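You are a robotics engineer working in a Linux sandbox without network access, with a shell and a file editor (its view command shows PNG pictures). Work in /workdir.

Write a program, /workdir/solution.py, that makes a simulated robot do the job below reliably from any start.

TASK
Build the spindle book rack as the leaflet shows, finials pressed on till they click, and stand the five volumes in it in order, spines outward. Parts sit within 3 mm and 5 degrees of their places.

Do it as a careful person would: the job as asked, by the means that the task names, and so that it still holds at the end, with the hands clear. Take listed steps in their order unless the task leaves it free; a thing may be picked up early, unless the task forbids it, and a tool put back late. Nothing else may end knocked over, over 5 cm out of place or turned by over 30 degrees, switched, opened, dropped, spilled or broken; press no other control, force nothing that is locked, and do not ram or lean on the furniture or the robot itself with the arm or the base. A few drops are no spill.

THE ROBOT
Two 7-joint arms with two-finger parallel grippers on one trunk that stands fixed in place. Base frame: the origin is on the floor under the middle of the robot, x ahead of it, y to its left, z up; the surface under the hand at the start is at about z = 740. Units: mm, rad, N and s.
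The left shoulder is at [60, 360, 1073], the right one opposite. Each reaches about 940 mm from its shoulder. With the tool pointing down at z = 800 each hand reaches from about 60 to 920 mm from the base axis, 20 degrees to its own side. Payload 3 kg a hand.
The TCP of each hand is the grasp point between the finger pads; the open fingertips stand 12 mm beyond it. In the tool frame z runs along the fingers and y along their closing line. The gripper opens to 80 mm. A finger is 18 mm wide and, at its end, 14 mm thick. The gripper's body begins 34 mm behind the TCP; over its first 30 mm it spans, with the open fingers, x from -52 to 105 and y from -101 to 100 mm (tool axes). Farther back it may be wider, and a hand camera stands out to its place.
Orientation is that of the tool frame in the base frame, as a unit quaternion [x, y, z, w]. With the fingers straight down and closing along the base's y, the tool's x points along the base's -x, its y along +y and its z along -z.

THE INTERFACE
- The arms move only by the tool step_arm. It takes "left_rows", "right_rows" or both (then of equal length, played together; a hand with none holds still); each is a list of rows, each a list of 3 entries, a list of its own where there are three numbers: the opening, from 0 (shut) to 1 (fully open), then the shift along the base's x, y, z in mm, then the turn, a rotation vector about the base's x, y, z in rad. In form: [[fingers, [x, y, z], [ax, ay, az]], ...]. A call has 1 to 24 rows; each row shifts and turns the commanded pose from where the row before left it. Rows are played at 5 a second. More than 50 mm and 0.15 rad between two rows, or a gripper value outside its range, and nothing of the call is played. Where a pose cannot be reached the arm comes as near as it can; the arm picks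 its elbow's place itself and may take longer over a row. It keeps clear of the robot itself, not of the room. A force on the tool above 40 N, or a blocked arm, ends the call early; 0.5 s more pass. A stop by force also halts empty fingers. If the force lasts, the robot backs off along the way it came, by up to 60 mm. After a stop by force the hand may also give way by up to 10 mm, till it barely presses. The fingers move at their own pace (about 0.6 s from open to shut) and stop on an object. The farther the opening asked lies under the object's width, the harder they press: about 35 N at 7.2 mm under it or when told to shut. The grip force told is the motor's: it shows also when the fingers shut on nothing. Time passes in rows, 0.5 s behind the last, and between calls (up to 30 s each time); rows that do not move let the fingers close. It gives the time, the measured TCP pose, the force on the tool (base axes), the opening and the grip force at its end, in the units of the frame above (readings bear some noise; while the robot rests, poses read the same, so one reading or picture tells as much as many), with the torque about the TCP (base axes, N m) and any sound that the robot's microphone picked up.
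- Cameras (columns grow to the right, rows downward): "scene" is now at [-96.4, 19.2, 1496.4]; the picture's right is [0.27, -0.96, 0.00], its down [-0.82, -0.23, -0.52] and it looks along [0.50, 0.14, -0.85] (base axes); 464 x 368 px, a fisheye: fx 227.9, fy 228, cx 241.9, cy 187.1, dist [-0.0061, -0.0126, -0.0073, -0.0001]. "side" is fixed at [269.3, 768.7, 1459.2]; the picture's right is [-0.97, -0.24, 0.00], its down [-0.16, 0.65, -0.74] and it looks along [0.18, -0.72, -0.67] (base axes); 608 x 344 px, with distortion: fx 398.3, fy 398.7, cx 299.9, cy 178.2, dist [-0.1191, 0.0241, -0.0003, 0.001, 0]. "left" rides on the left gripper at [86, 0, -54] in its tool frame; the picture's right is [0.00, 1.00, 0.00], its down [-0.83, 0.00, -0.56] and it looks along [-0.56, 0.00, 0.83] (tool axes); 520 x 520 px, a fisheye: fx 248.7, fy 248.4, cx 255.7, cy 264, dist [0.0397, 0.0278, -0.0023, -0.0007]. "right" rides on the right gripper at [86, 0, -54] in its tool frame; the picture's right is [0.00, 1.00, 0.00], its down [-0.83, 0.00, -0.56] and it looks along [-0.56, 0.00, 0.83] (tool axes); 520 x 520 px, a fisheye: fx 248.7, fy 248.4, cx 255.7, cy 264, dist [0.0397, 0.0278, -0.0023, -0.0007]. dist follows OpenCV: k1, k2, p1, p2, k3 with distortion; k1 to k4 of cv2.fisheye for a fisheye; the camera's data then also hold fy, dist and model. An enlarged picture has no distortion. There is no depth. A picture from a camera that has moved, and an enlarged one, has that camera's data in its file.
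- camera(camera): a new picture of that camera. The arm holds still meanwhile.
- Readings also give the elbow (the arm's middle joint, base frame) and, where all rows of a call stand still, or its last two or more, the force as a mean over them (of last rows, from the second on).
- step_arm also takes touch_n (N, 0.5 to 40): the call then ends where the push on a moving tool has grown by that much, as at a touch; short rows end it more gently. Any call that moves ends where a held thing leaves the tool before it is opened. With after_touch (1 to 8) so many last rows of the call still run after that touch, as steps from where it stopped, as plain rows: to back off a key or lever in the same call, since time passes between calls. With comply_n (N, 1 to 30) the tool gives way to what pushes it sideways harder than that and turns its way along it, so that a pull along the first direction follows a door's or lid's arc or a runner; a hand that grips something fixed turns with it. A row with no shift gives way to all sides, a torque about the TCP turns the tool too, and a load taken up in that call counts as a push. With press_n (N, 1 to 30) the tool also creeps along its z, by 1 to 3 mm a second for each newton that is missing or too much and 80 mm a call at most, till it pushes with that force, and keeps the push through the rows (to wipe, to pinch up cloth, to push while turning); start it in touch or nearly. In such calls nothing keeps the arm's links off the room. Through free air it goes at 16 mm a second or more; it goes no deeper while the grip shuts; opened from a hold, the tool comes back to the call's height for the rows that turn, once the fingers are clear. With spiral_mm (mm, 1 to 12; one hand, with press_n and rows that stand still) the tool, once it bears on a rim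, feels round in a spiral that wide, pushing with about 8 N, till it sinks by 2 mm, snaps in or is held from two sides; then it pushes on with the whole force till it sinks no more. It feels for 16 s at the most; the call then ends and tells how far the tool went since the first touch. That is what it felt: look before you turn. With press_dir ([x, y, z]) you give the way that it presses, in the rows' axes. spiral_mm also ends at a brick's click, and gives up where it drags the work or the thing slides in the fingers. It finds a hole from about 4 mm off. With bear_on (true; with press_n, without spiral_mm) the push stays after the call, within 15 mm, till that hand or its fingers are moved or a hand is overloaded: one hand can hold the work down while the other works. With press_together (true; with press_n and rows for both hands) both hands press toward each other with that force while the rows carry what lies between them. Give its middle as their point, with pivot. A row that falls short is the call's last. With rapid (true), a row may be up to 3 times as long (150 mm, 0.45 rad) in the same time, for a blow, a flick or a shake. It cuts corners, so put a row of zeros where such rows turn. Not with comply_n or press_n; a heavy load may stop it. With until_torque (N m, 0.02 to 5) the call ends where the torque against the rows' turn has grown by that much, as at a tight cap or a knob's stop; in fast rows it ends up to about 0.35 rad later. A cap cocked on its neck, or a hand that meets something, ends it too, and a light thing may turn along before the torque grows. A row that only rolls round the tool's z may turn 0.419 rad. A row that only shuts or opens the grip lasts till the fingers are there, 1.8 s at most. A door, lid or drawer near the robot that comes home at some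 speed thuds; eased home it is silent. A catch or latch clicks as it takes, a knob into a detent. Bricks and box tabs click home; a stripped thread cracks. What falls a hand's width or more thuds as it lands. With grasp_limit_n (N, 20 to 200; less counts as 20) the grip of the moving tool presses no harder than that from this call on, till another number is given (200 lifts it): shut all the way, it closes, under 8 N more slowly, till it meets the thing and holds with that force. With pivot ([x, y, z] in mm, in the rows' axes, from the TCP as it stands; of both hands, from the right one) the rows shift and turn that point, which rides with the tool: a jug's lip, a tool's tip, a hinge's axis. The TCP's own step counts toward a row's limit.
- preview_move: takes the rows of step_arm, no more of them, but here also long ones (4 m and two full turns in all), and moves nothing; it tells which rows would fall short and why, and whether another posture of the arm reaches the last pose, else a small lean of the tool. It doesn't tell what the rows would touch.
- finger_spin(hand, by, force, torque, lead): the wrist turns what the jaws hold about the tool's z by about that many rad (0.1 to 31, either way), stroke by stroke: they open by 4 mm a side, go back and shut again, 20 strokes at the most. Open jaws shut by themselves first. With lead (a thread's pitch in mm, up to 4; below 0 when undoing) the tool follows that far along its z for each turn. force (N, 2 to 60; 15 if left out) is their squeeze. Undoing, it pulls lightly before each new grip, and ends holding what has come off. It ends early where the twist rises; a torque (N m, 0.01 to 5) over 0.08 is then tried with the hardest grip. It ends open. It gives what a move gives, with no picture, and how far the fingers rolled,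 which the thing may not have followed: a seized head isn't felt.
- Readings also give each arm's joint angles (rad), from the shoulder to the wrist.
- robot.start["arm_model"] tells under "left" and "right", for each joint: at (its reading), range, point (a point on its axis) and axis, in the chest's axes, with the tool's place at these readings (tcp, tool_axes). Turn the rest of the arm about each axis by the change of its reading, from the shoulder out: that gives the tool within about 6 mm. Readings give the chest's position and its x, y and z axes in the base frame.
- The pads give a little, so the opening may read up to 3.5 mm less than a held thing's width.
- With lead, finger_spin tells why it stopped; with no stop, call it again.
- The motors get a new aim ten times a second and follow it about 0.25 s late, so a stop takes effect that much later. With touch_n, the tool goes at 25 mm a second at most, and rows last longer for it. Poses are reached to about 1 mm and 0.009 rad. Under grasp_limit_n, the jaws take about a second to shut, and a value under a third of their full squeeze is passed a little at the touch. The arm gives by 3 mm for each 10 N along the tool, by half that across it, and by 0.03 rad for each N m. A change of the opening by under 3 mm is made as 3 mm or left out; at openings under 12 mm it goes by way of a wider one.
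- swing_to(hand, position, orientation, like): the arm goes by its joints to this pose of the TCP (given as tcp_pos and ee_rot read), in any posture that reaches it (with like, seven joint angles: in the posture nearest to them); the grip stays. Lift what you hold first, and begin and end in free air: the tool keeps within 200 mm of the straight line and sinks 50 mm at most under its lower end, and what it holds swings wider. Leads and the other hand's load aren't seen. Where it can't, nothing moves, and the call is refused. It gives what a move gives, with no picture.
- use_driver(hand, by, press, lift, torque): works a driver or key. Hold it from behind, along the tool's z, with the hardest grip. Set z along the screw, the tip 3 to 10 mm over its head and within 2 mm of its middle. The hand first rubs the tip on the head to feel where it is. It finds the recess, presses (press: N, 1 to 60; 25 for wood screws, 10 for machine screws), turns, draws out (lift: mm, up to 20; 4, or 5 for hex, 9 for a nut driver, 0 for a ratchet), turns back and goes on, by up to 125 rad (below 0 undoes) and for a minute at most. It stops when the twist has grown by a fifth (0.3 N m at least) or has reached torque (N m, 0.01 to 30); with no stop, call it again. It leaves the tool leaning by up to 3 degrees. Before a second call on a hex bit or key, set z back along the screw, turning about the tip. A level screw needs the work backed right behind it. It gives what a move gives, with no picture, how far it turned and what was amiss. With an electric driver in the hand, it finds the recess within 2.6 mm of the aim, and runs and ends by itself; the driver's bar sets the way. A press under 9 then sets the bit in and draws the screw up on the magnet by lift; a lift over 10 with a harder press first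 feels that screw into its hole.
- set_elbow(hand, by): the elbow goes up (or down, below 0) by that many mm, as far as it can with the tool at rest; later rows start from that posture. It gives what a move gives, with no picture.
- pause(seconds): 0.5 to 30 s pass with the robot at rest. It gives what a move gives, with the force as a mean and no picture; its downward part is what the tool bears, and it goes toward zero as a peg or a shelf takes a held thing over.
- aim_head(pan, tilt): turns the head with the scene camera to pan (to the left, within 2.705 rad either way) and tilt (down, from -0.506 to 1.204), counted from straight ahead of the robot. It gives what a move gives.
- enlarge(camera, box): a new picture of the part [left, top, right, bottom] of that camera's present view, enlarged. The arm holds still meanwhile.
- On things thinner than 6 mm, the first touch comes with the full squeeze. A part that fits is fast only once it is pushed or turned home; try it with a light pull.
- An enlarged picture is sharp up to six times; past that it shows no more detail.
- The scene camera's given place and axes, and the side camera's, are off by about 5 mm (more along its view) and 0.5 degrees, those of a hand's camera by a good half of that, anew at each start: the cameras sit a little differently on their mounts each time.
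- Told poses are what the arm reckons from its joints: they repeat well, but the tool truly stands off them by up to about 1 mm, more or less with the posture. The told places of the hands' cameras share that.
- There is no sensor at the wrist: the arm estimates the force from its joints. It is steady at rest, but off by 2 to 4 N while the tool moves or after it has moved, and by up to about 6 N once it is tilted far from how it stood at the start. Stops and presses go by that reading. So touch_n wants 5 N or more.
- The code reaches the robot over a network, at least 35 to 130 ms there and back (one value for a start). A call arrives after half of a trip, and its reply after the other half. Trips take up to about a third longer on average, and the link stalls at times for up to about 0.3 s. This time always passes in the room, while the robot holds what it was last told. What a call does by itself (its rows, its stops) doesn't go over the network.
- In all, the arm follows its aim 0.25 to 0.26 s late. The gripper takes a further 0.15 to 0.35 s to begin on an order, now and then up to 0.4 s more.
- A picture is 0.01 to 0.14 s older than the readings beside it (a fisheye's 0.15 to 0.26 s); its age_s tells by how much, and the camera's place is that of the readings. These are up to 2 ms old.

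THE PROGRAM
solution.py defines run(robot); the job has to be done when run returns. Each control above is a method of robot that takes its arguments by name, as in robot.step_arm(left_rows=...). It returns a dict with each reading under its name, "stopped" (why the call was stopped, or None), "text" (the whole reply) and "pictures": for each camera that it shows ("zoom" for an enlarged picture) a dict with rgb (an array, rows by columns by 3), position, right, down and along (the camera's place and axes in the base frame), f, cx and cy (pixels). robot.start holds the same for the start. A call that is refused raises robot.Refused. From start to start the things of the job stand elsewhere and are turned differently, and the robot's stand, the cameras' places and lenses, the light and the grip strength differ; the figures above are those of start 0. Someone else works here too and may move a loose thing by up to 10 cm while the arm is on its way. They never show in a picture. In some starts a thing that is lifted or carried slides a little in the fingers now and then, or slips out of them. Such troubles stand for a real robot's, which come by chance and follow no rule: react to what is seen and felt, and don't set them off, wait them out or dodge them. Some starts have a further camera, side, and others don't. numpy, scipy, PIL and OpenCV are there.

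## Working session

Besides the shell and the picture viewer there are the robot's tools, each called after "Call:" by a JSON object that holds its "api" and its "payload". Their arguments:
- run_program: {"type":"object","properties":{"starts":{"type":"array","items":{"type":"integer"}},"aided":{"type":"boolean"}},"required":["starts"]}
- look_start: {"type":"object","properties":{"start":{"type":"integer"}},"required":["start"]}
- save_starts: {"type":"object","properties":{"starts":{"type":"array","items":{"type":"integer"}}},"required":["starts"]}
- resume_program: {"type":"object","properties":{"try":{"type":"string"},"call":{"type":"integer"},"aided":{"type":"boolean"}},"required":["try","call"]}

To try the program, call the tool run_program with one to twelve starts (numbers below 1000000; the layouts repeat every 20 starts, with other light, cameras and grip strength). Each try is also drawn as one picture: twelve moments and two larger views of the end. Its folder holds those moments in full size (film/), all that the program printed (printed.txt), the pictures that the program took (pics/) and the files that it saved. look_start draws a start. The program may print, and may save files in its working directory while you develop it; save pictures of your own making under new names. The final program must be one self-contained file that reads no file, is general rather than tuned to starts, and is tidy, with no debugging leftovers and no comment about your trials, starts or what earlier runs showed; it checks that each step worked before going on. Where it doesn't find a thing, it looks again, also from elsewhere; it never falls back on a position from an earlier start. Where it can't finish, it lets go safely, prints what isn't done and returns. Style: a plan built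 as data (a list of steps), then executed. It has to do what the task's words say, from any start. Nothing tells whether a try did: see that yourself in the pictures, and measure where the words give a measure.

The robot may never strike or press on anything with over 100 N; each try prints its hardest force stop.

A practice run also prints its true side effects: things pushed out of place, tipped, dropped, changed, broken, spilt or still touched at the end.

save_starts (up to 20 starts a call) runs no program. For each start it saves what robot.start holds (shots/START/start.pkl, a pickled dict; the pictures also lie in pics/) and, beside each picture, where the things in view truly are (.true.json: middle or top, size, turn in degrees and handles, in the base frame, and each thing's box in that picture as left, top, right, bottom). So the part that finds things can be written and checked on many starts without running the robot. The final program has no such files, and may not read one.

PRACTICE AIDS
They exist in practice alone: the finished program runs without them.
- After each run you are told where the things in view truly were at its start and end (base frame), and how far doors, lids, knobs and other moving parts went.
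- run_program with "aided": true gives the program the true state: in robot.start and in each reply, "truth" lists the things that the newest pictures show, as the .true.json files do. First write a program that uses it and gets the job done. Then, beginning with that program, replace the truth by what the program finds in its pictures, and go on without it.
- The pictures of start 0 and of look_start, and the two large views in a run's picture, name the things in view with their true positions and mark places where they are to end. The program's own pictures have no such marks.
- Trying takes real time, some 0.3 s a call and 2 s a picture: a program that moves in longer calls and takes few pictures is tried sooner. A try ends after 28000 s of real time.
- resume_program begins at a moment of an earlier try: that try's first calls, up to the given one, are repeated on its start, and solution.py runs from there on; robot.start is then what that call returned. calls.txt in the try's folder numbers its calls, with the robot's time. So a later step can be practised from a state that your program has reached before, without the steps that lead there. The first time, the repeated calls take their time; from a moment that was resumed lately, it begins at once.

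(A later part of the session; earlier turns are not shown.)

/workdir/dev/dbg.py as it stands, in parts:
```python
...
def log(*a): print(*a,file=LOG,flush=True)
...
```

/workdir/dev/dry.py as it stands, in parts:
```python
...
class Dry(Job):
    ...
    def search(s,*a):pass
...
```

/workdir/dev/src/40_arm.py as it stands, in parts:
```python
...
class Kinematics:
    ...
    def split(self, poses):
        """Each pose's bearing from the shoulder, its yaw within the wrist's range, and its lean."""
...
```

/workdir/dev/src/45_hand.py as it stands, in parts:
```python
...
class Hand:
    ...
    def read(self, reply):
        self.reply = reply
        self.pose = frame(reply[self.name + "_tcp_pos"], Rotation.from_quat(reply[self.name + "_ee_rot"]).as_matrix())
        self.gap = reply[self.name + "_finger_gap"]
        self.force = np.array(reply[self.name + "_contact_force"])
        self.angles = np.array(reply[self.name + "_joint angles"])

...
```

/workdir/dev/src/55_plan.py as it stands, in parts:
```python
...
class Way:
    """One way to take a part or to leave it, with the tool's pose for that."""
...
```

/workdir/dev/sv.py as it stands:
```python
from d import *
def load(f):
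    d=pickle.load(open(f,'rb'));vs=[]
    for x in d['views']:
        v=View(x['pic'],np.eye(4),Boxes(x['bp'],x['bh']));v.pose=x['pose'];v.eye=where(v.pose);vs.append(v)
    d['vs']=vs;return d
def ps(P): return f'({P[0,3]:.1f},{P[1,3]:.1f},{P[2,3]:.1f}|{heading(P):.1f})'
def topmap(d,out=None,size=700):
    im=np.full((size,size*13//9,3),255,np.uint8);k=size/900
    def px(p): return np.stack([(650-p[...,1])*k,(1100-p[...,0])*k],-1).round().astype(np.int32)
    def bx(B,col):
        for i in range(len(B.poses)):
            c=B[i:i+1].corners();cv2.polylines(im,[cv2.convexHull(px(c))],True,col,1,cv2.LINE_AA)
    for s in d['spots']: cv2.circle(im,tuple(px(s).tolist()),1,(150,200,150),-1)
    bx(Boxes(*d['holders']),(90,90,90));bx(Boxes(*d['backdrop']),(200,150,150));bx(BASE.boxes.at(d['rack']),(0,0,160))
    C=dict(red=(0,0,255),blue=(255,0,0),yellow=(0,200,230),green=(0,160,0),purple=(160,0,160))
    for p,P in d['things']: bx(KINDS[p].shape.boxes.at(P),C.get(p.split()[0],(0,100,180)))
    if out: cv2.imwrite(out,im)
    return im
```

```bash
cd /workdir; cat dev/src/50_world.py; cat dev/src/30_view.py
```

```text
# ---------------------------------------------------------------- what is known of the table

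@dataclass(eq=False)
class Thing:
    """A part, where it was last seen, and its seat once it is in the rack."""
    part: str
    pose: np.ndarray
    seat: Seat = None
    examined: bool = False  # whether it is known which way round it lies

    @property
    def kind(self):
        return KINDS[self.part]

    @property
    def boxes(self):
        return self.kind.shape.boxes.at(self.pose)


class World:
    def __init__(self):
        self.rack = None
        self.leaflet = None
        self.things = []
        self.lost = []  # things as they were last known, before they fell or were not found there
        self.holders = Shape(Boxes())
        self.places = {}  # where parts stand in each holder
        self.backdrop = Boxes()
        self.spots = np.zeros((0, 2))

    def seated(self, seat):
        return next((thing for thing in self.things if thing.seat is seat), None)

    def loose(self, part=None):
        return [thing for thing in self.things if not thing.seat and part in (None, thing.part)]

    def lying(self):
        """The loose parts that lie on the table itself."""
        return [thing for thing in self.loose() if thing.kind.shape.boxes.lowest(thing.pose) < TABLE + 3]

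    def over_rack(self, thing):
        return (np.abs(apply(inverse(self.rack), thing.boxes.middle())[:2]) < (124, 78)).all()

    def lose(self, thing):
        self.things.remove(thing)
        self.lost.append(thing)

    def add(self, part, pose):
        """Takes note of a part that was found. If it looks alike both ways round, it is turned as it last was."""
        for lost in self.lost:
            if lost.part == part and not lost.kind.shape.turned:
                pose = min(pose, pose @ turn(Z, 180), key=lambda pose: angle(pose, lost.pose))
        seat = next((seat for seat in SEATS if seat.part == part and not self.seated(seat)), None)
        place = self.rack @ seat.pose
        sits = distance(pose, place) < 3 and min(angle(pose @ turned, place) for turned in KINDS[part].turns()) < 9
        self.things.append(Thing(part, place, seat) if sits else Thing(part, pose))

    def missing(self, part):
        return sum(seat.part == part for seat in SEATS) - sum(thing.part == part for thing in self.things)

    def move_rack(self, pose):
        self.rack = pose
        for thing in self.things:
            if thing.seat:
                thing.pose = pose @ thing.seat.pose

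    def rack_shape(self, seats=SEATS):
        return Shape.joined([BASE] + [thing.kind.shape.at(thing.seat.pose) for thing in self.things if thing.seat in seats])

    def solids(self, which, but, rack):
        """The boxes or the cores of all that stands on the table, but for some things or the base."""
        solids = [getattr(thing.kind.shape, which).at(thing.pose) for thing in self.things
                  if thing not in but and (rack or not thing.seat)]
        if rack and self.rack is not None and BASE not in but:
            solids.append(getattr(BASE, which).at(self.rack))
        return sum(solids, getattr(self.holders, which))

    def obstacles(self, *but, rack=True):
        return self.solids("boxes", but, rack) + self.backdrop

    def screens(self, *but, rack=True):
        return self.solids("cores", but, rack)

    def bears(self, boxes, poses):
        """For each pose, whether these boxes would lie well on the table top."""
        corners = (poses[:, :2, :3] @ boxes.corners()[::2].T + poses[:, :2, 3:]).swapaxes(1, 2)
        return KDTree(self.spots).query(corners)[0].max(-1) < 36

    def holds_up(self, boxes, pose, slack):
        """Whether these boxes can lie at this pose: touching something, and sunk into nothing but a slot or a hole."""
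        height, gaps = boxes.lowest(pose) - TABLE, boxes.gaps([pose, pose @ shift(z=14)], self.obstacles())
        return min(height, gaps[0]) < slack and min(height, gaps.max() if pose[2, 2] > 0.85 else gaps[0]) > -slack

    def before(self, seat, rack, spare=None):
        """The world as it will be when this seat's turn comes, with the rack at that pose and one thing spared."""
        world = copy.copy(self)
        world.things = [thing if thing is spare else copy.copy(thing) for thing in self.things]
        for earlier in SEATS[:SEATS.index(seat)]:
            free = [thing for thing in world.loose(earlier.part) if thing is not spare]
            if free and not world.seated(earlier):
                free[0].seat = earlier
        world.move_rack(rack)
        return world


# ---------------------------------------------------------------- pictures

def camera_pose(picture):
    axes = np.array([picture["right"], picture["down"], picture["along"]]).T
    return frame(picture["position"], Rotation.from_matrix(axes).as_matrix())


def pixels(lens, local):
    """Where points, given in the camera's own frame, show in a picture with this lens."""
    x, y, z = np.moveaxis(local, -1, 0)
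    if lens.get("model") == "fisheye":
        radius = np.maximum(np.hypot(x, y), 1e-9)
        theta = np.arctan2(radius, z)
        scale = theta * np.polyval([*lens["dist"][::-1], 1], theta ** 2) / radius
    else:
        scale = 1 / np.maximum(z, 1e-3)
    return np.stack([lens["cx"] + lens["f"] * x * scale, lens["cy"] + lens.get("fy", lens["f"]) * y * scale], -1)


class View:
    """A hand's picture as brightness, redness and yellowness (all logarithmic), with its camera."""

    def __init__(self, picture, tool, mount, blinds):
        self.lens, self.tool, self.blinds = picture, tool, blinds
        self.enlarged = picture.get("model") != "fisheye"
        self.set_mount(mount)
        r, g, b = np.moveaxis(np.log(cv2.GaussianBlur(picture["rgb"].astype(np.float32), (0, 0), 0.7) + 6), -1, 0)
        self.colours = np.dstack([(r + g + b) / 3, r - g, g - b])

    def set_mount(self, mount):
        self.pose = self.tool @ mount
        self.eye = where(self.pose)

    def project(self, points):
        return pixels(self.lens, apply(inverse(self.pose), points))

    def covers(self, points, border=3):
        local = apply(inverse(self.pose), points)
        height, width = self.colours.shape[:2]
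        u, v = np.moveaxis(pixels(self.lens, local), -1, 0)
        inside = (u > border) & (u < width - 1 - border) & (v > border) & (v < height - 1 - border)
        return inside & (local[..., 2] > 0.45 * length(local))

    def shows(self, points, screens=Boxes()):
        return self.covers(points) & ~(self.blinds + screens).hide(points, self.eye)

    def colour(self, points):
        """The colours at a list or a grid of points."""
        return self.sample(self.project(points))

    def sample(self, spots):
        grid = spots.reshape(len(spots), -1, 2).astype(np.float32)
        found = cv2.remap(self.colours, grid, None, cv2.INTER_LINEAR, borderMode=cv2.BORDER_REPLICATE)
        return found.reshape(*spots.shape[:-1], 3)
```

```bash
cd /workdir; awk '/install right rail/{p=1} p' runs/049_start258/log.txt | cut -c1-170 | head -75; grep -B2 -A22 Traceback runs/049_start258/log.txt | grep -v '^\s*[~^]' | tail -22 | cut -c1-140
```

```text
#525 install right rail
 #525 grasp short rail(435.4,174.0,739.1|-74.4) Way[right c7.7 [441.0, 155.0, 755.0] yaw106 lean[-0.0, -15.0] rel0.0]
  resting @531 s0.88 d[-0.0, -0.6, 0.3] r[0.0, 0.0, 0.0]
  -> None gap17.1 
 #535 bring right right rail
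   #536 lift_elbow right (440.6,154.7,779.4|-74.4) q [0.3, 0.8, 0.6] -> [0.6, 0.7, 0.3] plan [0.9, 0.7, 0.0] 0.2
  #539 watch_rack right
   load @541 s0.87 d[-0.3, 0.1, -0.3] r[0.0, 0.1, 0.1] T[0.6, -0.2, 0.4] y-0 t0
   re_rack @541 s0.71 d[-0.2, 0.7, -0.8] r[0.0, 0.0, -0.1] T[-0.5, 0.5, 0.8] y-0 t0
   -> True  
  -> Way[right c3.5 [660.0, -83.0, 848.0] yaw177 lean[-0.0, -15.0] rel1]  
 #541 aim right right rail Way[right c3.5 [660.0, -83.0, 848.0] yaw177 lean[-0.0, -15.0] rel1]
  load @545 s0.88 d[-0.2, -0.1, 0.1] r[-0.0, 0.0, 0.1] T[1.0, 0.3, 1.2] y-0 t1
  load @548 s0.87 d[-0.1, -0.1, -0.1] r[-0.0, 0.1, -0.0] T[1.2, 0.4, 1.0] y-0 t0
  load @551 s0.91 d[-0.3, 0.1, -0.1] r[0.0, 0.0, -0.0] T[1.0, -0.1, 0.6] y-0 t0
  re_rack @551 s0.63 d[-0.3, -0.6, -0.9] r[0.0, 0.0, -0.0] T[-0.2, 1.1, 0.9] y-0 t0
  load @554 s0.92 d[-0.1, 0.0, -0.1] r[-0.0, -0.0, -0.0] T[1.1, -0.3, 1.8] y-0 t1
  re_rack @554 s0.64 d[0.0, 0.1, -1.1] r[0.0, 0.0, 0.0] T[-0.2, 1.0, 1.1] y-0 t0
 #554 insert right Way[right c3.5 [660.0, -83.0, 848.0] yaw177 lean[-0.0, -15.0] rel1]
   #556 step_arm {'touch_n': 14} STOP stopped in row 7 (right hand): the force on the tool changed by as much as was asked; the commanded pose now lies on the row's line,
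  load @558 s0.91 d[0.5, -0.0, -0.8] r[0.0, -3.3, -0.1] T[1.9, -0.4, 1.2] y-0 t4
  -> True F[0.9, 0.6, 0.5] gap17.1 
 #560 inspect right right rail
  re_rack @562 s0.66 d[0.2, 0.0, -0.3] r[0.0, 0.0, -0.0] T[-0.5, 1.0, 0.3] y-0 t0
  inspect @562 s0.80 d[-1.5, 0.0, 2.1] r[0.2, -2.4, 0.0] T[0.6, 0.4, 4.3] y-0 t4
  -> (-1.5,0.0,2.1|0.0)  
#562 install back left finial
 #562 grasp finial(430.7,-242.7,749.0|-17.2) Way[right c5.2 [450.0, -249.0, 756.0] yaw-17 lean[-0.0, 48.0] rel0.0]
  resting @569 s0.77 d[0.0, 0.7, 0.5] r[1.2, 0.0, -0.1]
  resting @569 s0.77 d[-0.0, -0.7, -0.4] r[-2.8, 0.0, 0.1]
  resting @569 s0.42 d[1.4, 1.4, 25.9] r[158.1, -0.0, -8.3]
  _finial @569 s0.77 d[-0.0, -0.7, -0.4] r[-2.8, 0.0, 0.1]
  -> None gap17.9 
 #573 bring right back left finial
  #577 watch_rack right
   load @579 s0.60 d[0.0, -0.0, -0.0] r[0.0, 0.0, -0.0]
   re_rack @579 s0.73 d[-0.9, -0.3, -1.2] r[0.0, 0.0, 0.1] T[-0.2, 0.1, 1.2] y-0 t0
   -> True  
  -> Way[right c4.2 [701.0, 113.0, 866.0] yaw42 lean[0.0, -39.0] rel0]  
 #579 aim right back left finial Way[right c4.2 [701.0, 113.0, 866.0] yaw42 lean[0.0, -39.0] rel0]
  load @583 s0.86 d[-0.0, -0.1, -0.1] r[-0.0, 0.0, -0.0]
  load @586 s0.84 d[-0.0, 0.2, -0.1] r[-0.0, 0.1, 0.0]
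  load @589 s0.79 d[-0.0, -0.0, 0.1] r[0.0, 0.1, 0.0]
  ure_pin @589 s0.75 d[0.1, -0.4, 0.4] r[0.0, 0.0, 0.0]
  load @592 s0.80 d[-0.0, 0.0, 0.0] r[0.0, 0.1, 0.0]
  ure_pin @592 s0.75 d[0.0, 0.0, -0.0] r[0.0, 0.0, 0.0]
 #592 push_on right Way[right c4.2 [701.0, 113.0, 866.0] yaw42 lean[0.0, -39.0] rel0]
   #595 step_arm {'touch_n': 28} STOP None SOUND snap heard: snap
  -> True F[-1.2, 2.4, 17.9] gap17.6 
   #597 OFF right d[8.6, 0.7, 8.6] r[-0.1, 0.6, 0.0] q [0.52, 0.8, 0.14, 1.63, 0.04, 0.04, -0.2] plan [0.59, 0.78, 0.09, 1.63, 0.27, 0.05, -0.37] time_s: 894.2 left_tcp_p
 #597 inspect right back left finial
  re_rack @599 s0.81 d[-0.6, 0.7, -1.2] r[0.0, 0.0, 0.3] T[-1.1, -0.1, 1.2] y-0 t0
  inspect @599 s0.86 d[-0.5, 0.5, -0.1] r[0.0, -0.1, 0.0]
  -> (-0.5,0.5,-0.1|0.0)  
#599 install back right finial
 #599 grasp finial(419.9,-90.6,749.0|101.0) Way[right c5.6 [416.0, -71.0, 756.0] yaw101 lean[0.0, 54.0] rel0.0]
  resting @605 s0.76 d[-0.0, -0.8, -0.1] r[1.0, 0.0, -0.1]
  resting @605 s0.76 d[0.0, 0.5, 0.8] r[0.7, 0.0, -0.0]
  resting @605 s0.25 d[0.0, -6.8, 0.8] r[-33.7, 0.0, 1.8]
  _finial @605 s0.76 d[-0.0, -0.8, -0.1] r[1.0, 0.0, -0.1]
  -> None gap17.6 
 #609 bring right back right finial
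  #613 watch_rack right
   load @615 s0.63 d[0.0, 0.0, -0.0] r[0.0, 0.0, -0.0]
   re_rack @615 s0.63 d[1.0, -1.1, -1.2] r[0.0, 0.0, -0.4] T[0.0, 0.8, 1.2] y-0 t0
   -> True  
  -> Way[right c3.6 [692.0, -87.0, 866.0] yaw27 lean[-0.0, -33.0] rel0]  
 #615 aim right back right finial Way[right c3.6 [692.0, -87.0, 866.0] yaw27 lean[-0.0, -33.0] rel0]
  load @619 s0.80 d[0.0, -0.3, 0.3] r[-0.1, -0.1, 0.0]
  load @622 s0.84 d[0.0, 0.3, 0.0] r[0.1, -0.1, -0.0]
  load @625 s0.86 d[0.0, -0.1, 0.0] r[-0.0, -0.1, 0.0]
  ure_pin @625 s0.40 d[-0.1, 0.6, 0.5] r[0.0, 0.0, 0.0]
  !! the rack is not where it was
 !! the rack is not where it was
#625 recover 0
  #729 set_down Way[right c0.0 [417.0, -70.0, 757.0] yaw100 lean[-0.0, 54.0] rel0.0]
   load @734 s0.01 d[0.0, -0.0, -0.0] r[-0.0, -0.0, 0.0]
Traceback (most recent call last):
  File "solution.py", line 2350, in run
    mark(job,name);job.attempt(*f)
  File "solution.py", line 1774, in attempt
    return step(self, *arguments)
  File "solution.py", line 2226, in g
    try: r=f(*a,**k)
  File "solution.py", line 2120, in install
    if not world.seated(seat) and self.place(seat):
  File "solution.py", line 2085, in place
    way = self.bring(hand, seat)
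  File "solution.py", line 2226, in g
    try: r=f(*a,**k)
  File "solution.py", line 1968, in bring
    self.empty_hands()
  File "solution.py", line 1844, in empty_hands
    self.set_down(hand.source)
```

```bash
cd /workdir; grep -A40 Traceback runs/049_start258/log.txt | grep -v '^\s*[~^]' | sed -n 16,36p | cut -c1-140; awk '/#704 install/{p=1} p' runs/049_start258/log.txt | cut -c1-150 | head -30; dev/py dev/r.py 049_start258 558 562 562n 625 625n 734
```

```text
  File "solution.py", line 1844, in empty_hands
    self.set_down(hand.source)
  File "solution.py", line 2226, in g
    try: r=f(*a,**k)
  File "solution.py", line 1832, in set_down
    hand.line(shift(z=-1) @ way.target @ inverse(hand.held), 4, touch_n=6)
  File "solution.py", line 916, in line
    return self.play(self.kinematics.between(self.pose, goal, step) + [goal], **options)
  File "solution.py", line 2240, in play
    a0=self.angles;r=_play(self,poses,**o)
  File "solution.py", line 903, in play
    self.read(self.robot.step_arm(**self.rows(some), **options))
  File "solution.py", line 2183, in g
    NC[0]+=1;r=f(**kw)
#704 install back right finial
 #704 bring right back right finial
  #705 watch_rack right
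   load @707 s0.51 d[0.0, 0.0, -0.0] r[-0.0, 0.0, -0.0]
   re_rack @707 s0.64 d[0.3, 0.0, -1.0] r[0.0, 0.0, -0.0] T[-0.2, 1.2, 1.0] y-0 t0
   -> True  
  -> Way[right c3.3 [690.0, -88.0, 867.0] yaw27 lean[0.0, -32.0] rel0]  
 #707 aim right back right finial Way[right c3.3 [690.0, -88.0, 867.0] yaw27 lean[0.0, -32.0] rel0]
  load @711 s0.45 d[4.9, -0.7, -1.7] r[-0.3, 2.0, -0.0]
  load @714 s0.03 d[0.0, 0.0, 0.0] r[-0.0, 0.0, -0.0]
  load @717 s0.19 d[-9.4, -4.7, -12.2] r[-1.3, 12.0, 0.0]
  ure_pin @717 s0.36 d[-0.4, 0.1, 0.2] r[0.0, 0.0, 0.0]
  !! the rack is not where it was
 !! the rack is not where it was
#717 recover 7
#718 install back right finial
 #718 bring right back right finial
  #718 set_down Way[right c0.0 [417.0, -70.0, 757.0] yaw100 lean[-0.0, 54.0] rel0.0]
   load @725 s0.00 d[0.0, -0.0, -0.0] r[-0.0, -0.0, 0.0]
#729 recover 8
#729 install back right finial
 #729 bring right back right finial
  #729 set_down Way[right c0.0 [417.0, -70.0, 757.0] yaw100 lean[-0.0, 54.0] rel0.0]
   load @734 s0.01 d[0.0, -0.0, -0.0] r[-0.0, -0.0, 0.0]
Traceback (most recent call last):
  File "solution.py", line 2350, in run
    mark(job,name);job.attempt(*f)
                   ~~~~~~~~~~~^^^^
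  File "solution.py", line 1774, in attempt
    return step(self, *arguments)
```

View /workdir/tmp/o.png

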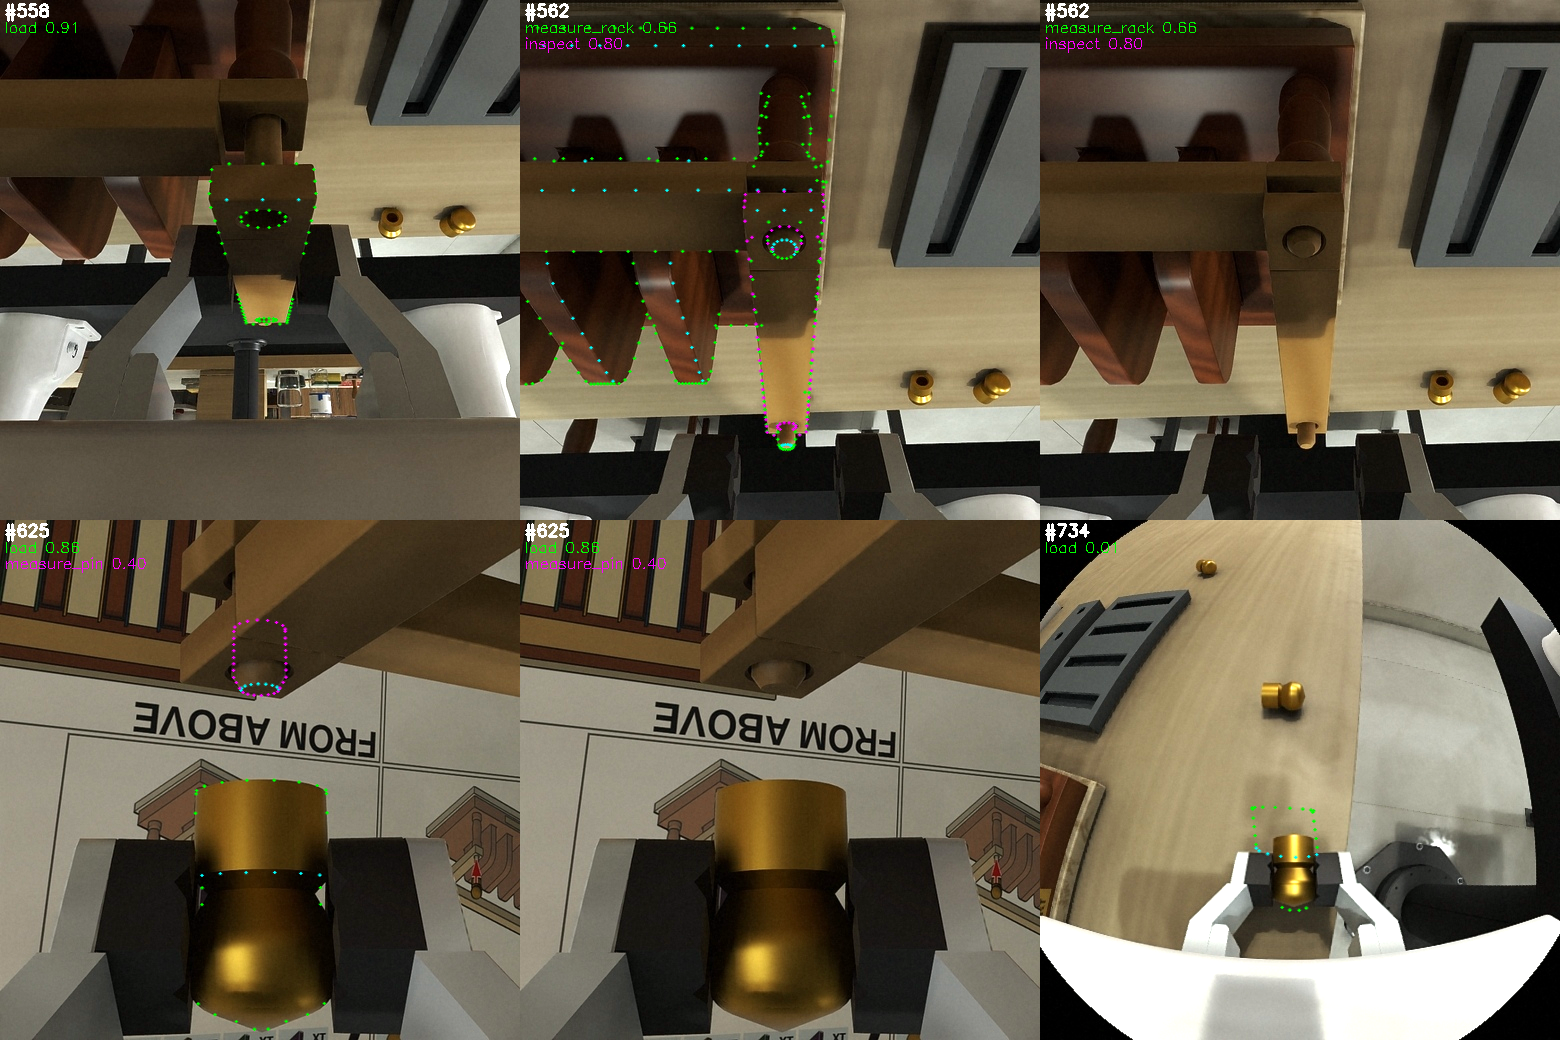

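```bash
cd /workdir; cat > dev/rails.py <<'E'
import glob,re,sys
for f in sorted(sum((glob.glob(f'/workdir/runs/{a}*/log.txt') for a in sys.argv[1:]),[])):
    L=open(f).read().split('\n');name=''
    for i,l in enumerate(L):
        m=re.search(r' aim (\w+) (left|right|back) rail Way.*\] yaw(\S+) lean(\S+ \S+) rel(\d+)',l)
        if m:name=f'{m[1][0]} {m[2]:5} y{m[3]:>4} rel{m[5]}'
        elif ' aim ' in l:name=''
        if name and ' insert ' in l:
            o=[];pre=re.search(r'T(\[.*?\])',L[i-2]);pr=re.search(r'T(\[.*?\])',L[i-1])
            for k in L[i+1:i+14]:
                if 'STOP stopped' in k:o.append('S')
                m=re.search(r'(load|inspect) @\d+ s(\S+) d\[(\S+), (\S+), (\S+)\] r\[(\S+), (\S+), (\S+)\] T\[(\S+), (\S+), (\S+)\] y\S+ t(\d+)',k)
                if m:o.append(f'{m[1][0]}:dz{m[5]} ry{m[7]} Tz{m[11]} t{m[12]}')
                if m and m[1]=='inspect':break
            try: dx=float(pre[1][1:].split(',')[0])-float(pr[1][1:].split(',')[0])
            except: dx=9
            if 'back' not in name or 'S' in o:print(f.split('/')[-2][-3:],name,f'{dx:4.1f}',*o)
E
dev/py dev/rails.py 049
```

```text
200 l left  y  -0 rel11 -0.7 l:dz0.4 ry0.2 Tz0.1 t0 i:dz-0.1 ry-0.1 Tz0.3 t0
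200 r right y  -0 rel1 -0.3 l:dz0.8 ry0.0 Tz0.3 t0 i:dz-0.2 ry0.3 Tz0.5 t0
208 l left  y-182 rel11  0.5 l:dz-0.2 ry0.1 Tz0.8 t1 i:dz-0.1 ry-0.1 Tz0.4 t0
208 r right y  -3 rel1 -0.2 l:dz1.1 ry0.2 Tz-0.6 t0 i:dz-0.6 ry-0.0 Tz0.5 t0
211 l left  y  -5 rel11 -1.4 l:dz0.4 ry0.3 Tz-0.4 t1 i:dz-0.1 ry0.1 Tz0.3 t0
211 r right y 175 rel1 -0.2 l:dz0.2 ry0.3 Tz1.1 t0 i:dz-0.2 ry0.1 Tz0.6 t0
242 l back  y -90 rel1  2.2 S l:dz1.3 ry-5.6 Tz2.0 t6 S l:dz-0.2 ry-0.1 Tz1.2 t0 l:dz0.3 ry-0.1 Tz0.9 t0 i:dz3.6 ry0.6 Tz1.1 t0
242 l left  y   0 rel11  0.1 l:dz0.2 ry0.0 Tz0.4 t0 i:dz0.3 ry-0.1 Tz0.4 t0
242 r right y   0 rel1 -0.2 l:dz0.8 ry0.3 Tz0.2 t0 i:dz0.1 ry1.1 Tz0.8 t0
246 l left  y-181 rel11  1.3 l:dz0.5 ry-0.2 Tz-0.1 t1 i:dz4.6 ry-3.3 Tz0.1 t0
246 l left  y  -1 rel1 -0.6 l:dz0.3 ry-0.2 Tz1.1 t1 i:dz-0.6 ry-0.3 Tz-0.0 t0
246 l right y  -1 rel1  0.4 l:dz2.6 ry-1.3 Tz-1.5 t3 i:dz6.6 ry-1.1 Tz4.5 t5
246 r right y  -0 rel1 -0.3 l:dz2.0 ry-1.9 Tz-0.8 t3 i:dz4.2 ry-1.5 Tz4.2 t6
246 r right y  -1 rel1  0.4 l:dz2.3 ry-1.9 Tz-0.9 t3 i:dz-0.8 ry0.0 Tz0.3 t0
247 r left  y  -1 rel1  0.3 l:dz0.1 ry-0.1 Tz0.7 t1 i:dz-0.3 ry-0.5 Tz0.5 t0
247 r right y  -1 rel1  0.0 l:dz1.0 ry0.4 Tz-0.2 t0 i:dz-0.6 ry-0.0 Tz0.2 t0
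250 r left  y  -4 rel1 -0.6 l:dz0.1 ry-0.5 Tz1.2 t1 i:dz0.2 ry-0.0 Tz1.1 t0
250 r right y  -4 rel1 -0.5 l:dz0.8 ry0.1 Tz-0.2 t0 i:dz0.3 ry0.2 Tz0.8 t0
253 l left  y   0 rel1 -1.2 l:dz0.1 ry-0.2 Tz1.3 t1 i:dz-0.0 ry-0.0 Tz0.0 t0
253 r right y   0 rel1 -1.0 l:dz0.8 ry0.1 Tz-0.4 t0 i:dz0.2 ry0.3 Tz0.3 t0
254 l left  y  -5 rel11 -0.8 l:dz0.5 ry0.3 Tz0.5 t1 i:dz-0.5 ry-0.1 Tz0.5 t0
254 r right y  -5 rel1 -0.3 l:dz0.5 ry-0.0 Tz-0.5 t0 i:dz-0.0 ry-0.2 Tz0.3 t0
257 l left  y   1 rel1 -0.8 l:dz2.2 ry1.4 Tz-1.0 t0 i:dz-1.1 ry-0.2 Tz1.0 t0
257 r right y   1 rel1 -0.5 l:dz1.1 ry0.2 Tz-1.3 t0 i:dz0.2 ry-0.2 Tz-0.1 t0
258 r left  y  -3 rel11 -0.4 l:dz0.4 ry0.1 Tz0.8 t1 i:dz-0.3 ry0.1 Tz0.5 t0
258 r right y 177 rel1  1.3 S l:dz-0.8 ry-3.3 Tz1.2 t4 i:dz2.1 ry-2.4 Tz4.3 t4
259 r back  y  90 rel12  0.4 l:dz4.9 ry-2.5 Tz-8.7 t2 S l:dz-0.3 ry0.3 Tz-8.0 t7 l:dz-0.4 ry-0.7 Tz-8.1 t2 i:dz4.0 ry-1.8 Tz-0.3 t0
259 l left  y  -0 rel11  0.4 l:dz0.3 ry0.1 Tz-0.8 t1 i:dz-0.3 ry0.2 Tz0.1 t0
259 l right y-180 rel1  0.8 l:dz0.5 ry-0.0 Tz1.0 t1 i:dz-0.7 ry-0.1 Tz0.2 t0
```

```bash
cd /workdir; awk '/install right rail/{p=1} p' runs/049_start246/log.txt | grep -A7 -E ' insert | press ' | grep -E 'insert|inspect @|load @|press|->' | cut -c1-130 | head -36
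```

```text
 #655 insert left Way[left c2.0 [534.0, -41.0, 847.0] yaw-1 lean[0.0, 0.0] rel1]
  load @659 s0.63 d[-1.6, 0.3, 2.6] r[0.0, -1.3, -0.2] T[2.2, -0.3, -1.5] y-0 t3
  -> True F[1.5, 0.4, 4.6] gap17.5 
  inspect @663 s0.64 d[-1.6, 0.3, 6.6] r[1.9, -1.1, 0.5] T[1.1, -0.1, 4.5] y1 t5
  -> (-1.6,0.3,6.6|0.5)  
 #663 press right rail
   #668 lift_elbow left (160.7,719.4,1020.0|-105.0) q [-0.7, -0.6, -0.6] -> [-1.0, -0.5, -0.3] plan [-1.3, -0.5, 0.0] 0.4
   -> True  
   inspect @676 s0.73 d[-0.7, -1.0, 4.2] r[-0.2, -2.2, 0.1] T[0.4, 0.0, 4.2] y1 t5
 #729 insert right Way[right c1.9 [537.0, -42.0, 848.0] yaw-0 lean[0.0, -0.0] rel1]
  load @733 s0.61 d[-1.2, -0.0, 2.0] r[-0.0, -1.9, -0.5] T[1.7, -0.1, -0.8] y1 t3
  -> True F[-1.0, -1.4, 6.7] gap17.5 
  inspect @737 s0.71 d[-0.3, 0.6, 4.2] r[2.3, -1.5, -0.3] T[0.7, 0.2, 4.2] y1 t6
  -> (-0.3,0.6,4.2|-0.3)  
 #737 press right rail
   -> True  
   inspect @745 s0.74 d[-0.4, -0.5, 3.6] r[1.6, -2.3, -0.2] T[0.1, 0.1, 3.9] y1 t6
   -> (-0.4,-0.5,3.6|-0.2)  
 #794 insert right Way[right c1.9 [536.0, -42.0, 847.0] yaw-1 lean[-0.0, -0.0] rel1]
  load @798 s0.61 d[-1.0, -0.0, 2.3] r[-0.0, -1.9, -0.2] T[1.1, -0.4, -0.9] y1 t3
  -> True F[0.1, -1.9, 6.1] gap17.5 
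  inspect @802 s0.68 d[0.6, -0.1, -0.8] r[0.0, 0.0, 0.2] T[1.0, 0.1, 0.3] y-0 t0
  -> (0.6,-0.1,-0.8|0.2)  
```

```bash
cd /workdir; dev/py dev/r.py 049_start246 655n 659n 663n 733n 745n 802n
```

```text
(no output)
```

View /workdir/tmp/o.png

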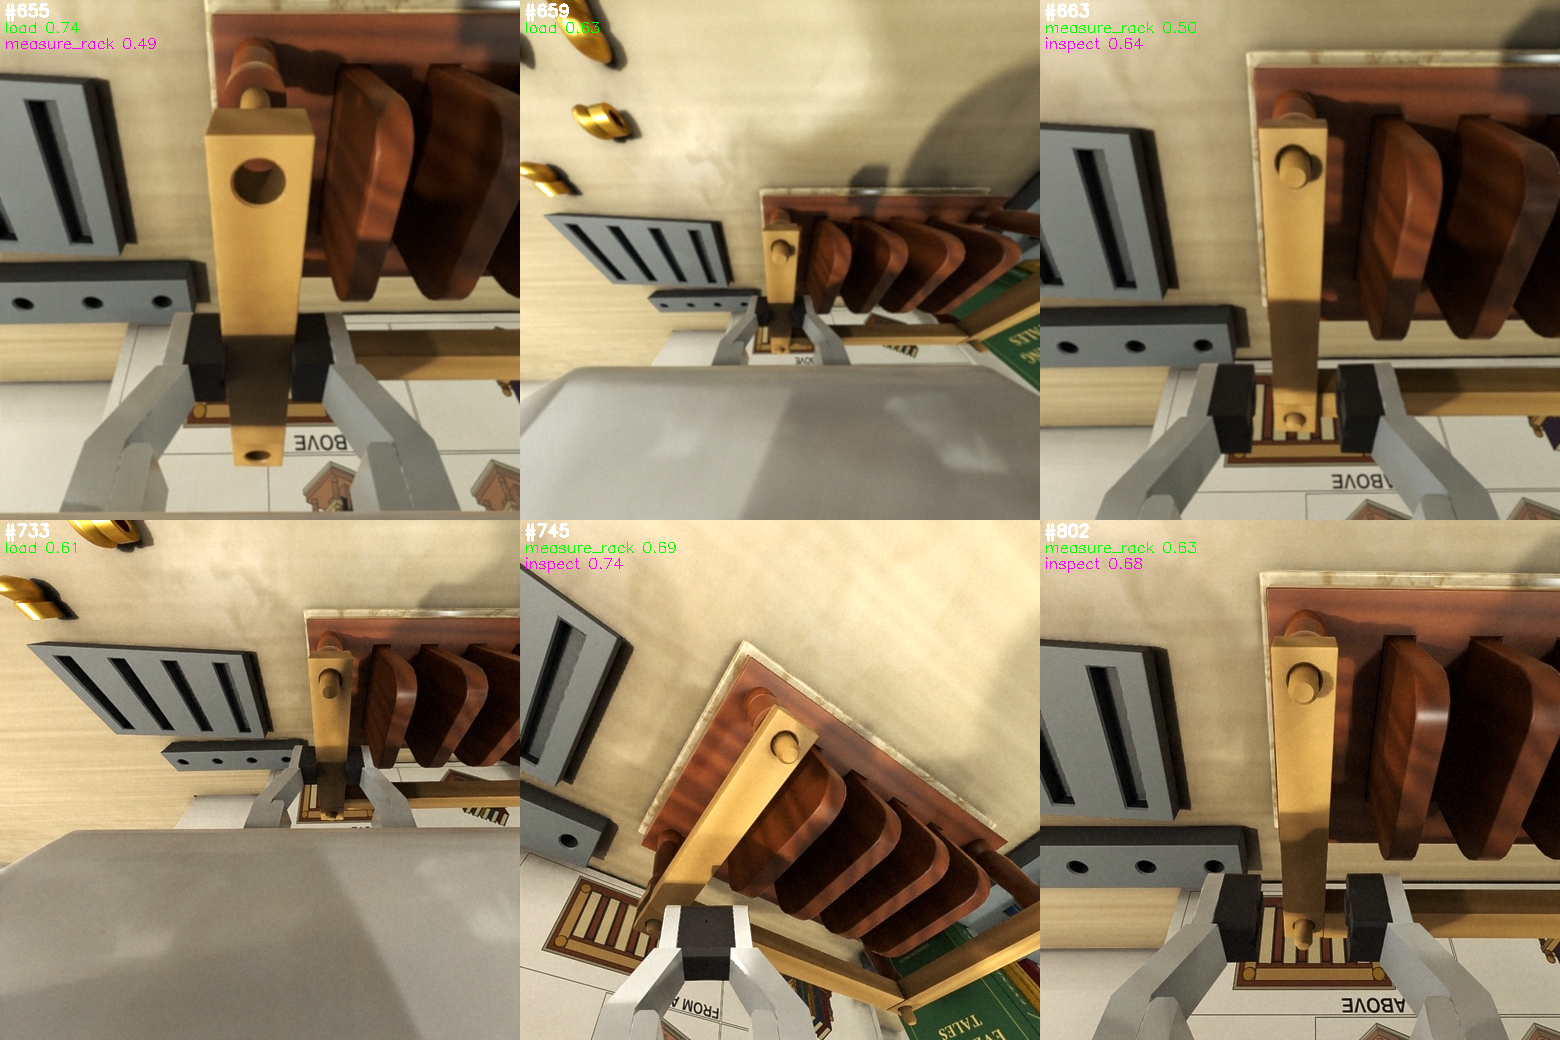

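```bash
cd /workdir; f(){ awk -v a="$2" -v b="$3" '{if(match($0,/[#@][0-9]+/)){n=substr($0,RSTART+1,RLENGTH-1)+0}} n>=a&&n<=b' runs/$1/log.txt | grep -vE 'lift_elbow|swing_back|watch_rack|-> True  $' | sed 's/; the commanded.*//; s/stopped in row/row/; s/, /,/g' | cut -c1-${4:-130}; }; declare -f f > dev/f.sh; f 049_start200 240 375 | grep -v re_rack; echo; f 049_start257 849 940 | grep -v re_rack
```

```text
  #255 find_fallen (.,.)
   -> M(479.0,-163.3,762.1|-5.5) s0.86t90 M(478.9,-97.3,760.6|-117.6) s0.52t87 M(502.0,-87.3,763.5|9.3) s0.36t90  (7s)
  search @272 s0.84 d[0.7,-0.3,0.4] r[0.2,-0.2,0.5]
#272 install divider 2
 #272 grasp divider(478.3,-206.5,746.0|89.9) Way[left c4.7 [478.0,-206.0,811.0] yaw-0 lean[0.0,0.0] rel0.0]
  resting @283 s0.81 d[-0.8,-1.5,0.4] r[0.0,0.0,-0.0]
  -> None gap11.8 
 #287 bring left divider 2
   load @292 s0.58 d[-0.0,-0.3,-0.1] r[-3.0,0.2,-0.0] T[-0.3,0.1,-0.2] y-0 t0
  -> Way[left c2.7 [490.0,145.0,828.0] yaw0 lean[0.0,-0.0] rel5]  
 #292 aim left divider 2 Way[left c2.7 [490.0,145.0,828.0] yaw0 lean[0.0,-0.0] rel5]
  load @297 s0.71 d[-0.4,-0.4,0.5] r[0.1,0.2,0.1] T[-0.0,-0.4,-0.2] y-0 t3
  load @300 s0.75 d[-0.2,0.2,-0.1] r[0.2,0.1,0.1] T[-0.1,-0.1,-0.3] y-0 t3
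 #300 insert left Way[left c2.7 [490.0,145.0,828.0] yaw0 lean[0.0,-0.0] rel5]
   #302 step_arm {'touch_n': 14} STOP row 5 (left hand): the force on the tool changed by as much as was asked
   #304 step_arm {'touch_n': 14} STOP row 5 (left hand): the force on the tool changed by as much as was asked
  -> True F[-3.7,1.1,9.4] gap11.8 
 #308 inspect left divider 2
  inspect @310 s0.73 d[-1.0,3.1,8.2] r[1.5,0.9,0.0] T[0.1,0.0,8.2] y-0 t11
  -> (-1.0,3.1,8.2|0.0)  
 #310 press divider 2
  #316 inspect left divider 2
   inspect @318 s0.71 d[0.0,5.4,7.5] r[8.6,0.2,-0.8] T[-0.1,-0.4,8.2] y-0 t11
   -> (0.0,5.4,7.5|-0.7)  
   #320 step_arm {'touch_n': 12} STOP row 9 (left hand): the force on the tool changed by as much as was asked
  #321 inspect left divider 2
   inspect @323 s0.71 d[-0.5,4.1,8.0] r[7.5,0.5,-0.9] T[0.2,-0.1,8.2] y-0 t11
   -> (-0.5,4.1,8.0|-0.9)  
  -> (-0.5,4.1,8.0|-0.9)  
 !! the divider 2 does not sit right
#323 recover 1
#324 install divider 2
 #324 grasp divider(493.9,145.6,765.8|-90.8) Way[left c5.0 [485.0,145.0,830.0] yaw-1 lean[1.0,-8.0] rel0.0]
  resting @334 s0.80 d[-0.2,2.0,-0.2] r[-0.0,0.1,0.9]
  -> None gap11.8 
 #338 bring left divider 2
   load @342 s0.56 d[0.1,-0.4,0.1] r[-0.1,0.1,0.0] T[-1.0,0.2,0.3] y-0 t3
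  -> Way[left c2.8 [490.0,145.0,827.0] yaw0 lean[0.0,-0.0] rel5]  
 #342 aim left divider 2 Way[left c2.8 [490.0,145.0,827.0] yaw0 lean[0.0,-0.0] rel5]
  load @347 s0.68 d[-0.2,-0.4,0.7] r[0.1,0.1,0.0] T[-0.1,-0.5,-1.1] y-0 t3
  load @350 s0.70 d[-0.3,0.0,-0.0] r[0.1,0.2,-0.0] T[0.6,-0.2,-0.5] y-0 t3
 #350 insert left Way[left c2.8 [490.0,145.0,827.0] yaw0 lean[0.0,-0.0] rel5]
   #352 step_arm {'touch_n': 14} STOP row 5 (left hand): the force on the tool changed by as much as was asked
   #354 step_arm {'touch_n': 14} STOP row 5 (left hand): the force on the tool changed by as much as was asked
   #356 step_arm {'touch_n': 14} STOP row 5 (left hand): the force on the tool changed by as much as was asked
   #358 step_arm {'touch_n': 14} STOP row 5 (left hand): the force on the tool changed by as much as was asked
   #360 step_arm {'touch_n': 14} STOP row 5 (left hand): the force on the tool changed by as much as was asked
  -> False F[1.4,1.0,0.2] gap11.8 
 #361 bring left divider 2
   load @365 s0.56 d[0.0,4.8,0.4] r[3.0,0.1,0.0] T[-0.5,0.8,-0.2] y-0 t8
  -> Way[left c3.1 [491.0,145.0,826.0] yaw0 lean[-0.0,-0.0] rel5]  
 #365 aim left divider 2 Way[left c3.1 [491.0,145.0,826.0] yaw0 lean[-0.0,-0.0] rel5]
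  load @370 s0.68 d[-0.4,-0.2,0.6] r[0.1,0.2,-0.0] T[-0.1,-0.3,-0.8] y-0 t5
  load @373 s0.70 d[-0.1,-0.0,-0.0] r[0.1,0.1,0.0] T[-0.9,-0.3,-0.7] y-0 t5
 #373 insert left Way[left c3.1 [491.0,145.0,826.0] yaw0 lean[-0.0,-0.0] rel5]
   #375 step_arm {'touch_n': 14} STOP row 5 (left hand): the force on the tool changed by as much as was asked

  inspect @849 s0.74 d[-0.3,-0.3,0.3] r[0.1,-0.0,0.0]
  -> (-0.3,-0.3,0.3|0.0)  
#849 install front right finial
 #849 detour finial(782.5,-249.7,749.0|133.3) front right finial
  -> (Way[right c5.8 [771.0,-241.0,754.0] yaw21 lean[0.0,-0.0] rel0.0],Way[right c5.4 [438.0,-11.0,754.0] yaw7 lean[-0.0,0.0] rel0
 #849 relocate finial(782.5,-249.7,749.0|133.3) Way[right c5.8 [771.0,-241.0,754.0] yaw21 lean[0.0,-0.0] rel0.0] Way[right c5.4 [4
  #849 grasp finial(782.5,-249.7,749.0|133.3) Way[right c5.8 [771.0,-241.0,754.0] yaw21 lean[0.0,-0.0] rel0.0]
   resting @855 s0.73 d[0.0,-1.0,0.4] r[-1.1,0.0,0.1]
   resting @855 s0.73 d[-0.0,-1.5,-0.2] r[-6.1,-0.0,0.3]
   resting @855 s0.38 d[0.3,-11.1,5.6] r[-35.2,0.0,1.8]
   _finial @855 s0.73 d[-0.0,-1.5,-0.2] r[-6.1,-0.0,0.3]
   -> None gap29.3 
  #859 set_down Way[right c5.4 [438.0,-11.0,754.0] yaw7 lean[-0.0,0.0] rel0.0]
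   #861 step_arm {} STOP row 6 (right hand): the held thing left the tool
   !! the right hand was stopped on its way
  !! the right hand was stopped on its way
 !! the right hand was stopped on its way
#861 recover 0
 #862 search finial(783.0,-249.8,884.2|134.3) 110
  #879 find_fallen (.,.)
   -> M(742.9,-269.8,750.1|-137.2) s0.70t90 M(742.6,-290.1,742.6|-0.0) s0.49t14 M(746.0,-279.3,738.3|0.2) s0.49t16  
  search @896 s0.77 d[1.0,0.5,0.6] r[-1.1,0.3,0.0]
#896 install front right finial
 #896 detour finial(743.3,-270.5,749.1|160.9) front right finial
  -> (Way[right c6.4 [745.0,-286.0,754.0] yaw-14 lean[3.0,1.0] rel0.0],Way[right c5.6 [444.0,50.0,754.0] yaw-8 lean[0.0,0.0] rel0.
 #896 relocate finial(743.3,-270.5,749.1|160.9) Way[right c6.4 [745.0,-286.0,754.0] yaw-14 lean[3.0,1.0] rel0.0] Way[right c5.6 [4
  #896 grasp finial(743.3,-270.5,749.1|160.9) Way[right c6.4 [745.0,-286.0,754.0] yaw-14 lean[3.0,1.0] rel0.0]
   resting @902 s0.51 d[0.0,-0.8,0.5] r[-1.0,-0.0,-0.0]
   resting @902 s0.48 d[-0.0,-0.7,-0.3] r[2.6,-0.0,-0.1]
   resting @902 s0.38 d[1.1,16.3,21.2] r[89.8,0.0,-4.7]
   _finial @902 s0.51 d[0.0,-0.8,0.5] r[-1.0,-0.0,-0.0]
   !! the finial is not where it was
  !! the finial is not where it was
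 !! the finial is not where it was
#902 recover 1
 #902 search finial(743.3,-270.5,749.1|160.9) 150
  #919 find_fallen (.,.)
   -> M(743.9,-270.5,747.3|-89.4) s0.77t85 M(741.4,-290.3,747.4|1.2) s0.70t22 M(736.9,-297.5,761.4|-87.8) s0.56t95  
  search @936 s0.75 d[-1.8,-0.6,0.0] r[-1.8,4.0,-0.0]
#936 install front right finial
 #936 detour finial(743.3,-270.3,749.1|-62.8) front right finial
  -> (Way[right c6.1 [745.0,-286.0,754.0] yaw-14 lean[2.0,-0.0] rel0.0],Way[right c5.6 [444.0,50.0,754.0] yaw-8 lean[0.0,0.0] rel0
 #936 relocate finial(743.3,-270.3,749.1|-62.8) Way[right c6.1 [745.0,-286.0,754.0] yaw-14 lean[2.0,-0.0] rel0.0] Way[right c5.6 [
  #936 grasp finial(743.3,-270.3,749.1|-62.8) Way[right c6.1 [745.0,-286.0,754.0] yaw-14 lean[2.0,-0.0] rel0.0]
```

```bash
cd /workdir; . dev/f.sh; f 049_start258 626 717 | grep -E 'load @' | cut -c1-70 | paste - - ; for r in 200 247 253; do grep -B7 'no free way' runs/049_start$r/log.txt | grep -vE 'lift_el|swing_b|!!' | sed 's/, /,/g'| cut -c1-130 | tail -5; done; grep -h -B1 'lies otherwise' runs/049*/log.txt | grep _finial
```

```text
   load @629 s0.57 d[0.0,-0.0,-0.0] r[0.0,-0.0,-0.0]	  load @633 s0.82 d[0.0,-0.1,-0.1] r[-0.1,-0.1,0.0]
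  load @636 s0.84 d[0.0,0.2,0.0] r[0.0,-0.1,-0.0]	  load @639 s0.89 d[0.0,-0.1,0.0] r[-0.0,-0.1,0.0]
   load @642 s0.60 d[0.0,-0.0,-0.0] r[0.0,-0.0,-0.0]	  load @646 s0.81 d[0.0,-0.2,0.0] r[-0.1,-0.1,0.0]
  load @649 s0.82 d[0.0,0.3,0.0] r[0.1,-0.1,-0.0]	  load @652 s0.85 d[0.0,-0.1,-0.0] r[-0.0,-0.1,0.0]
   load @655 s0.58 d[0.0,-0.0,-0.0] r[0.0,-0.0,-0.0]	  load @659 s0.80 d[0.0,-0.2,0.0] r[-0.1,-0.1,0.0]
  load @662 s0.84 d[0.0,0.3,-0.0] r[0.1,-0.1,-0.0]	  load @665 s0.88 d[0.0,-0.1,-0.0] r[-0.0,-0.1,0.0]
   load @668 s0.63 d[0.0,-0.0,-0.0] r[0.0,0.0,-0.0]	  load @672 s0.81 d[0.0,-0.1,-0.0] r[-0.1,-0.1,0.0]
  load @675 s0.85 d[0.0,0.2,0.0] r[0.1,-0.0,-0.0]	  load @678 s0.86 d[0.0,-0.1,-0.0] r[0.0,-0.1,0.0]
   load @681 s0.60 d[0.0,-0.0,-0.0] r[0.0,-0.0,-0.0]	  load @685 s0.81 d[0.0,-0.2,0.0] r[-0.1,-0.1,0.0]
  load @688 s0.85 d[0.0,0.3,0.0] r[0.0,-0.0,-0.0]	  load @691 s0.88 d[0.0,-0.1,-0.0] r[-0.0,-0.1,0.0]
   load @694 s0.58 d[0.0,-0.0,-0.0] r[0.0,-0.0,-0.0]	  load @698 s0.83 d[0.0,-0.2,0.0] r[-0.1,-0.0,0.0]
  load @701 s0.85 d[0.0,0.2,-0.0] r[0.1,-0.0,-0.0]	  load @704 s0.66 d[0.1,-0.1,-0.3] r[0.0,-0.1,-0.0]
   load @707 s0.51 d[0.0,0.0,-0.0] r[-0.0,0.0,-0.0]	  load @711 s0.45 d[4.9,-0.7,-1.7] r[-0.3,2.0,-0.0]
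  load @714 s0.03 d[0.0,0.0,0.0] r[-0.0,0.0,-0.0]	  load @717 s0.19 d[-9.4,-4.7,-12.2] r[-1.3,12.0,0.0]
   resting @854 s0.67 d[-0.0,1.6,-0.4] r[-0.8,0.0,0.0]
   resting @854 s0.51 d[-0.1,0.2,-1.9] r[-2.7,0.0,0.1]
   resting @854 s0.33 d[1.6,1.1,30.8] r[177.1,0.0,-9.3]
   _finial @854 s0.67 d[-0.0,1.6,-0.4] r[-0.8,0.0,0.0]
 #854 grasp finial(326.1,96.2,749.0|120.8) Way[right c5.9 [316.0,113.0,756.0] yaw121 lean[-0.0,48.0] rel0.0]
  #708 find_fallen (.,.)
   -> M(355.0,-241.7,747.1|-128.6) s0.71t93 M(396.6,-132.5,746.0|-0.8) s0.66t14 M(310.1,-100.9,747.0|-0.6) s0.60t16  
  search @725 s0.67 d[-1.8,0.2,0.6] r[0.6,-2.3,0.0]
#725 install back left finial
 #725 grasp finial(317.9,-98.5,749.0|-155.7) Way[right c15.9 [300.0,-107.0,756.0] yaw204 lean[0.0,42.0] rel0.0]
  re_rack @733 s0.72 d[1.0,0.5,-1.1] r[0.0,0.0,-0.1] T[-0.2,2.9,1.1] y-1 t0
  inspect @733 s0.89 d[0.8,0.5,-0.1] r[0.0,0.1,0.0]
  -> (0.8,0.5,-0.1|0.0)  
#733 install front left finial
 #733 grasp finial(434.8,-297.6,749.0|-150.5) Way[left c14.2 [417.0,-307.0,756.0] yaw-151 lean[0.0,48.0] rel0.0]
  _finial @743 s0.81 d[-0.0, 1.3, -0.7] r[5.2, -0.0, -0.3]
   _finial @936 s0.74 d[1.8, -0.7, 25.6] r[-179.5, 1.8, 12.8]
   _finial @961 s0.69 d[1.5, 2.6, 29.0] r[170.2, 0.0, -8.9]
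  _finial @675 s0.75 d[-0.0, -0.6, -0.2] r[-1.6, 0.0, 0.1]
  _finial @634 s0.84 d[1.5, -1.6, 28.9] r[-173.8, 0.0, 9.1]
  _finial @613 s0.73 d[1.2, -1.3, 23.1] r[-175.0, -0.0, 9.2]
```

```bash
cd /workdir; dev/py dev/r.py 049_start258 701 704 711 049_start257 902 902n map-1
```

```text
(no output)
```

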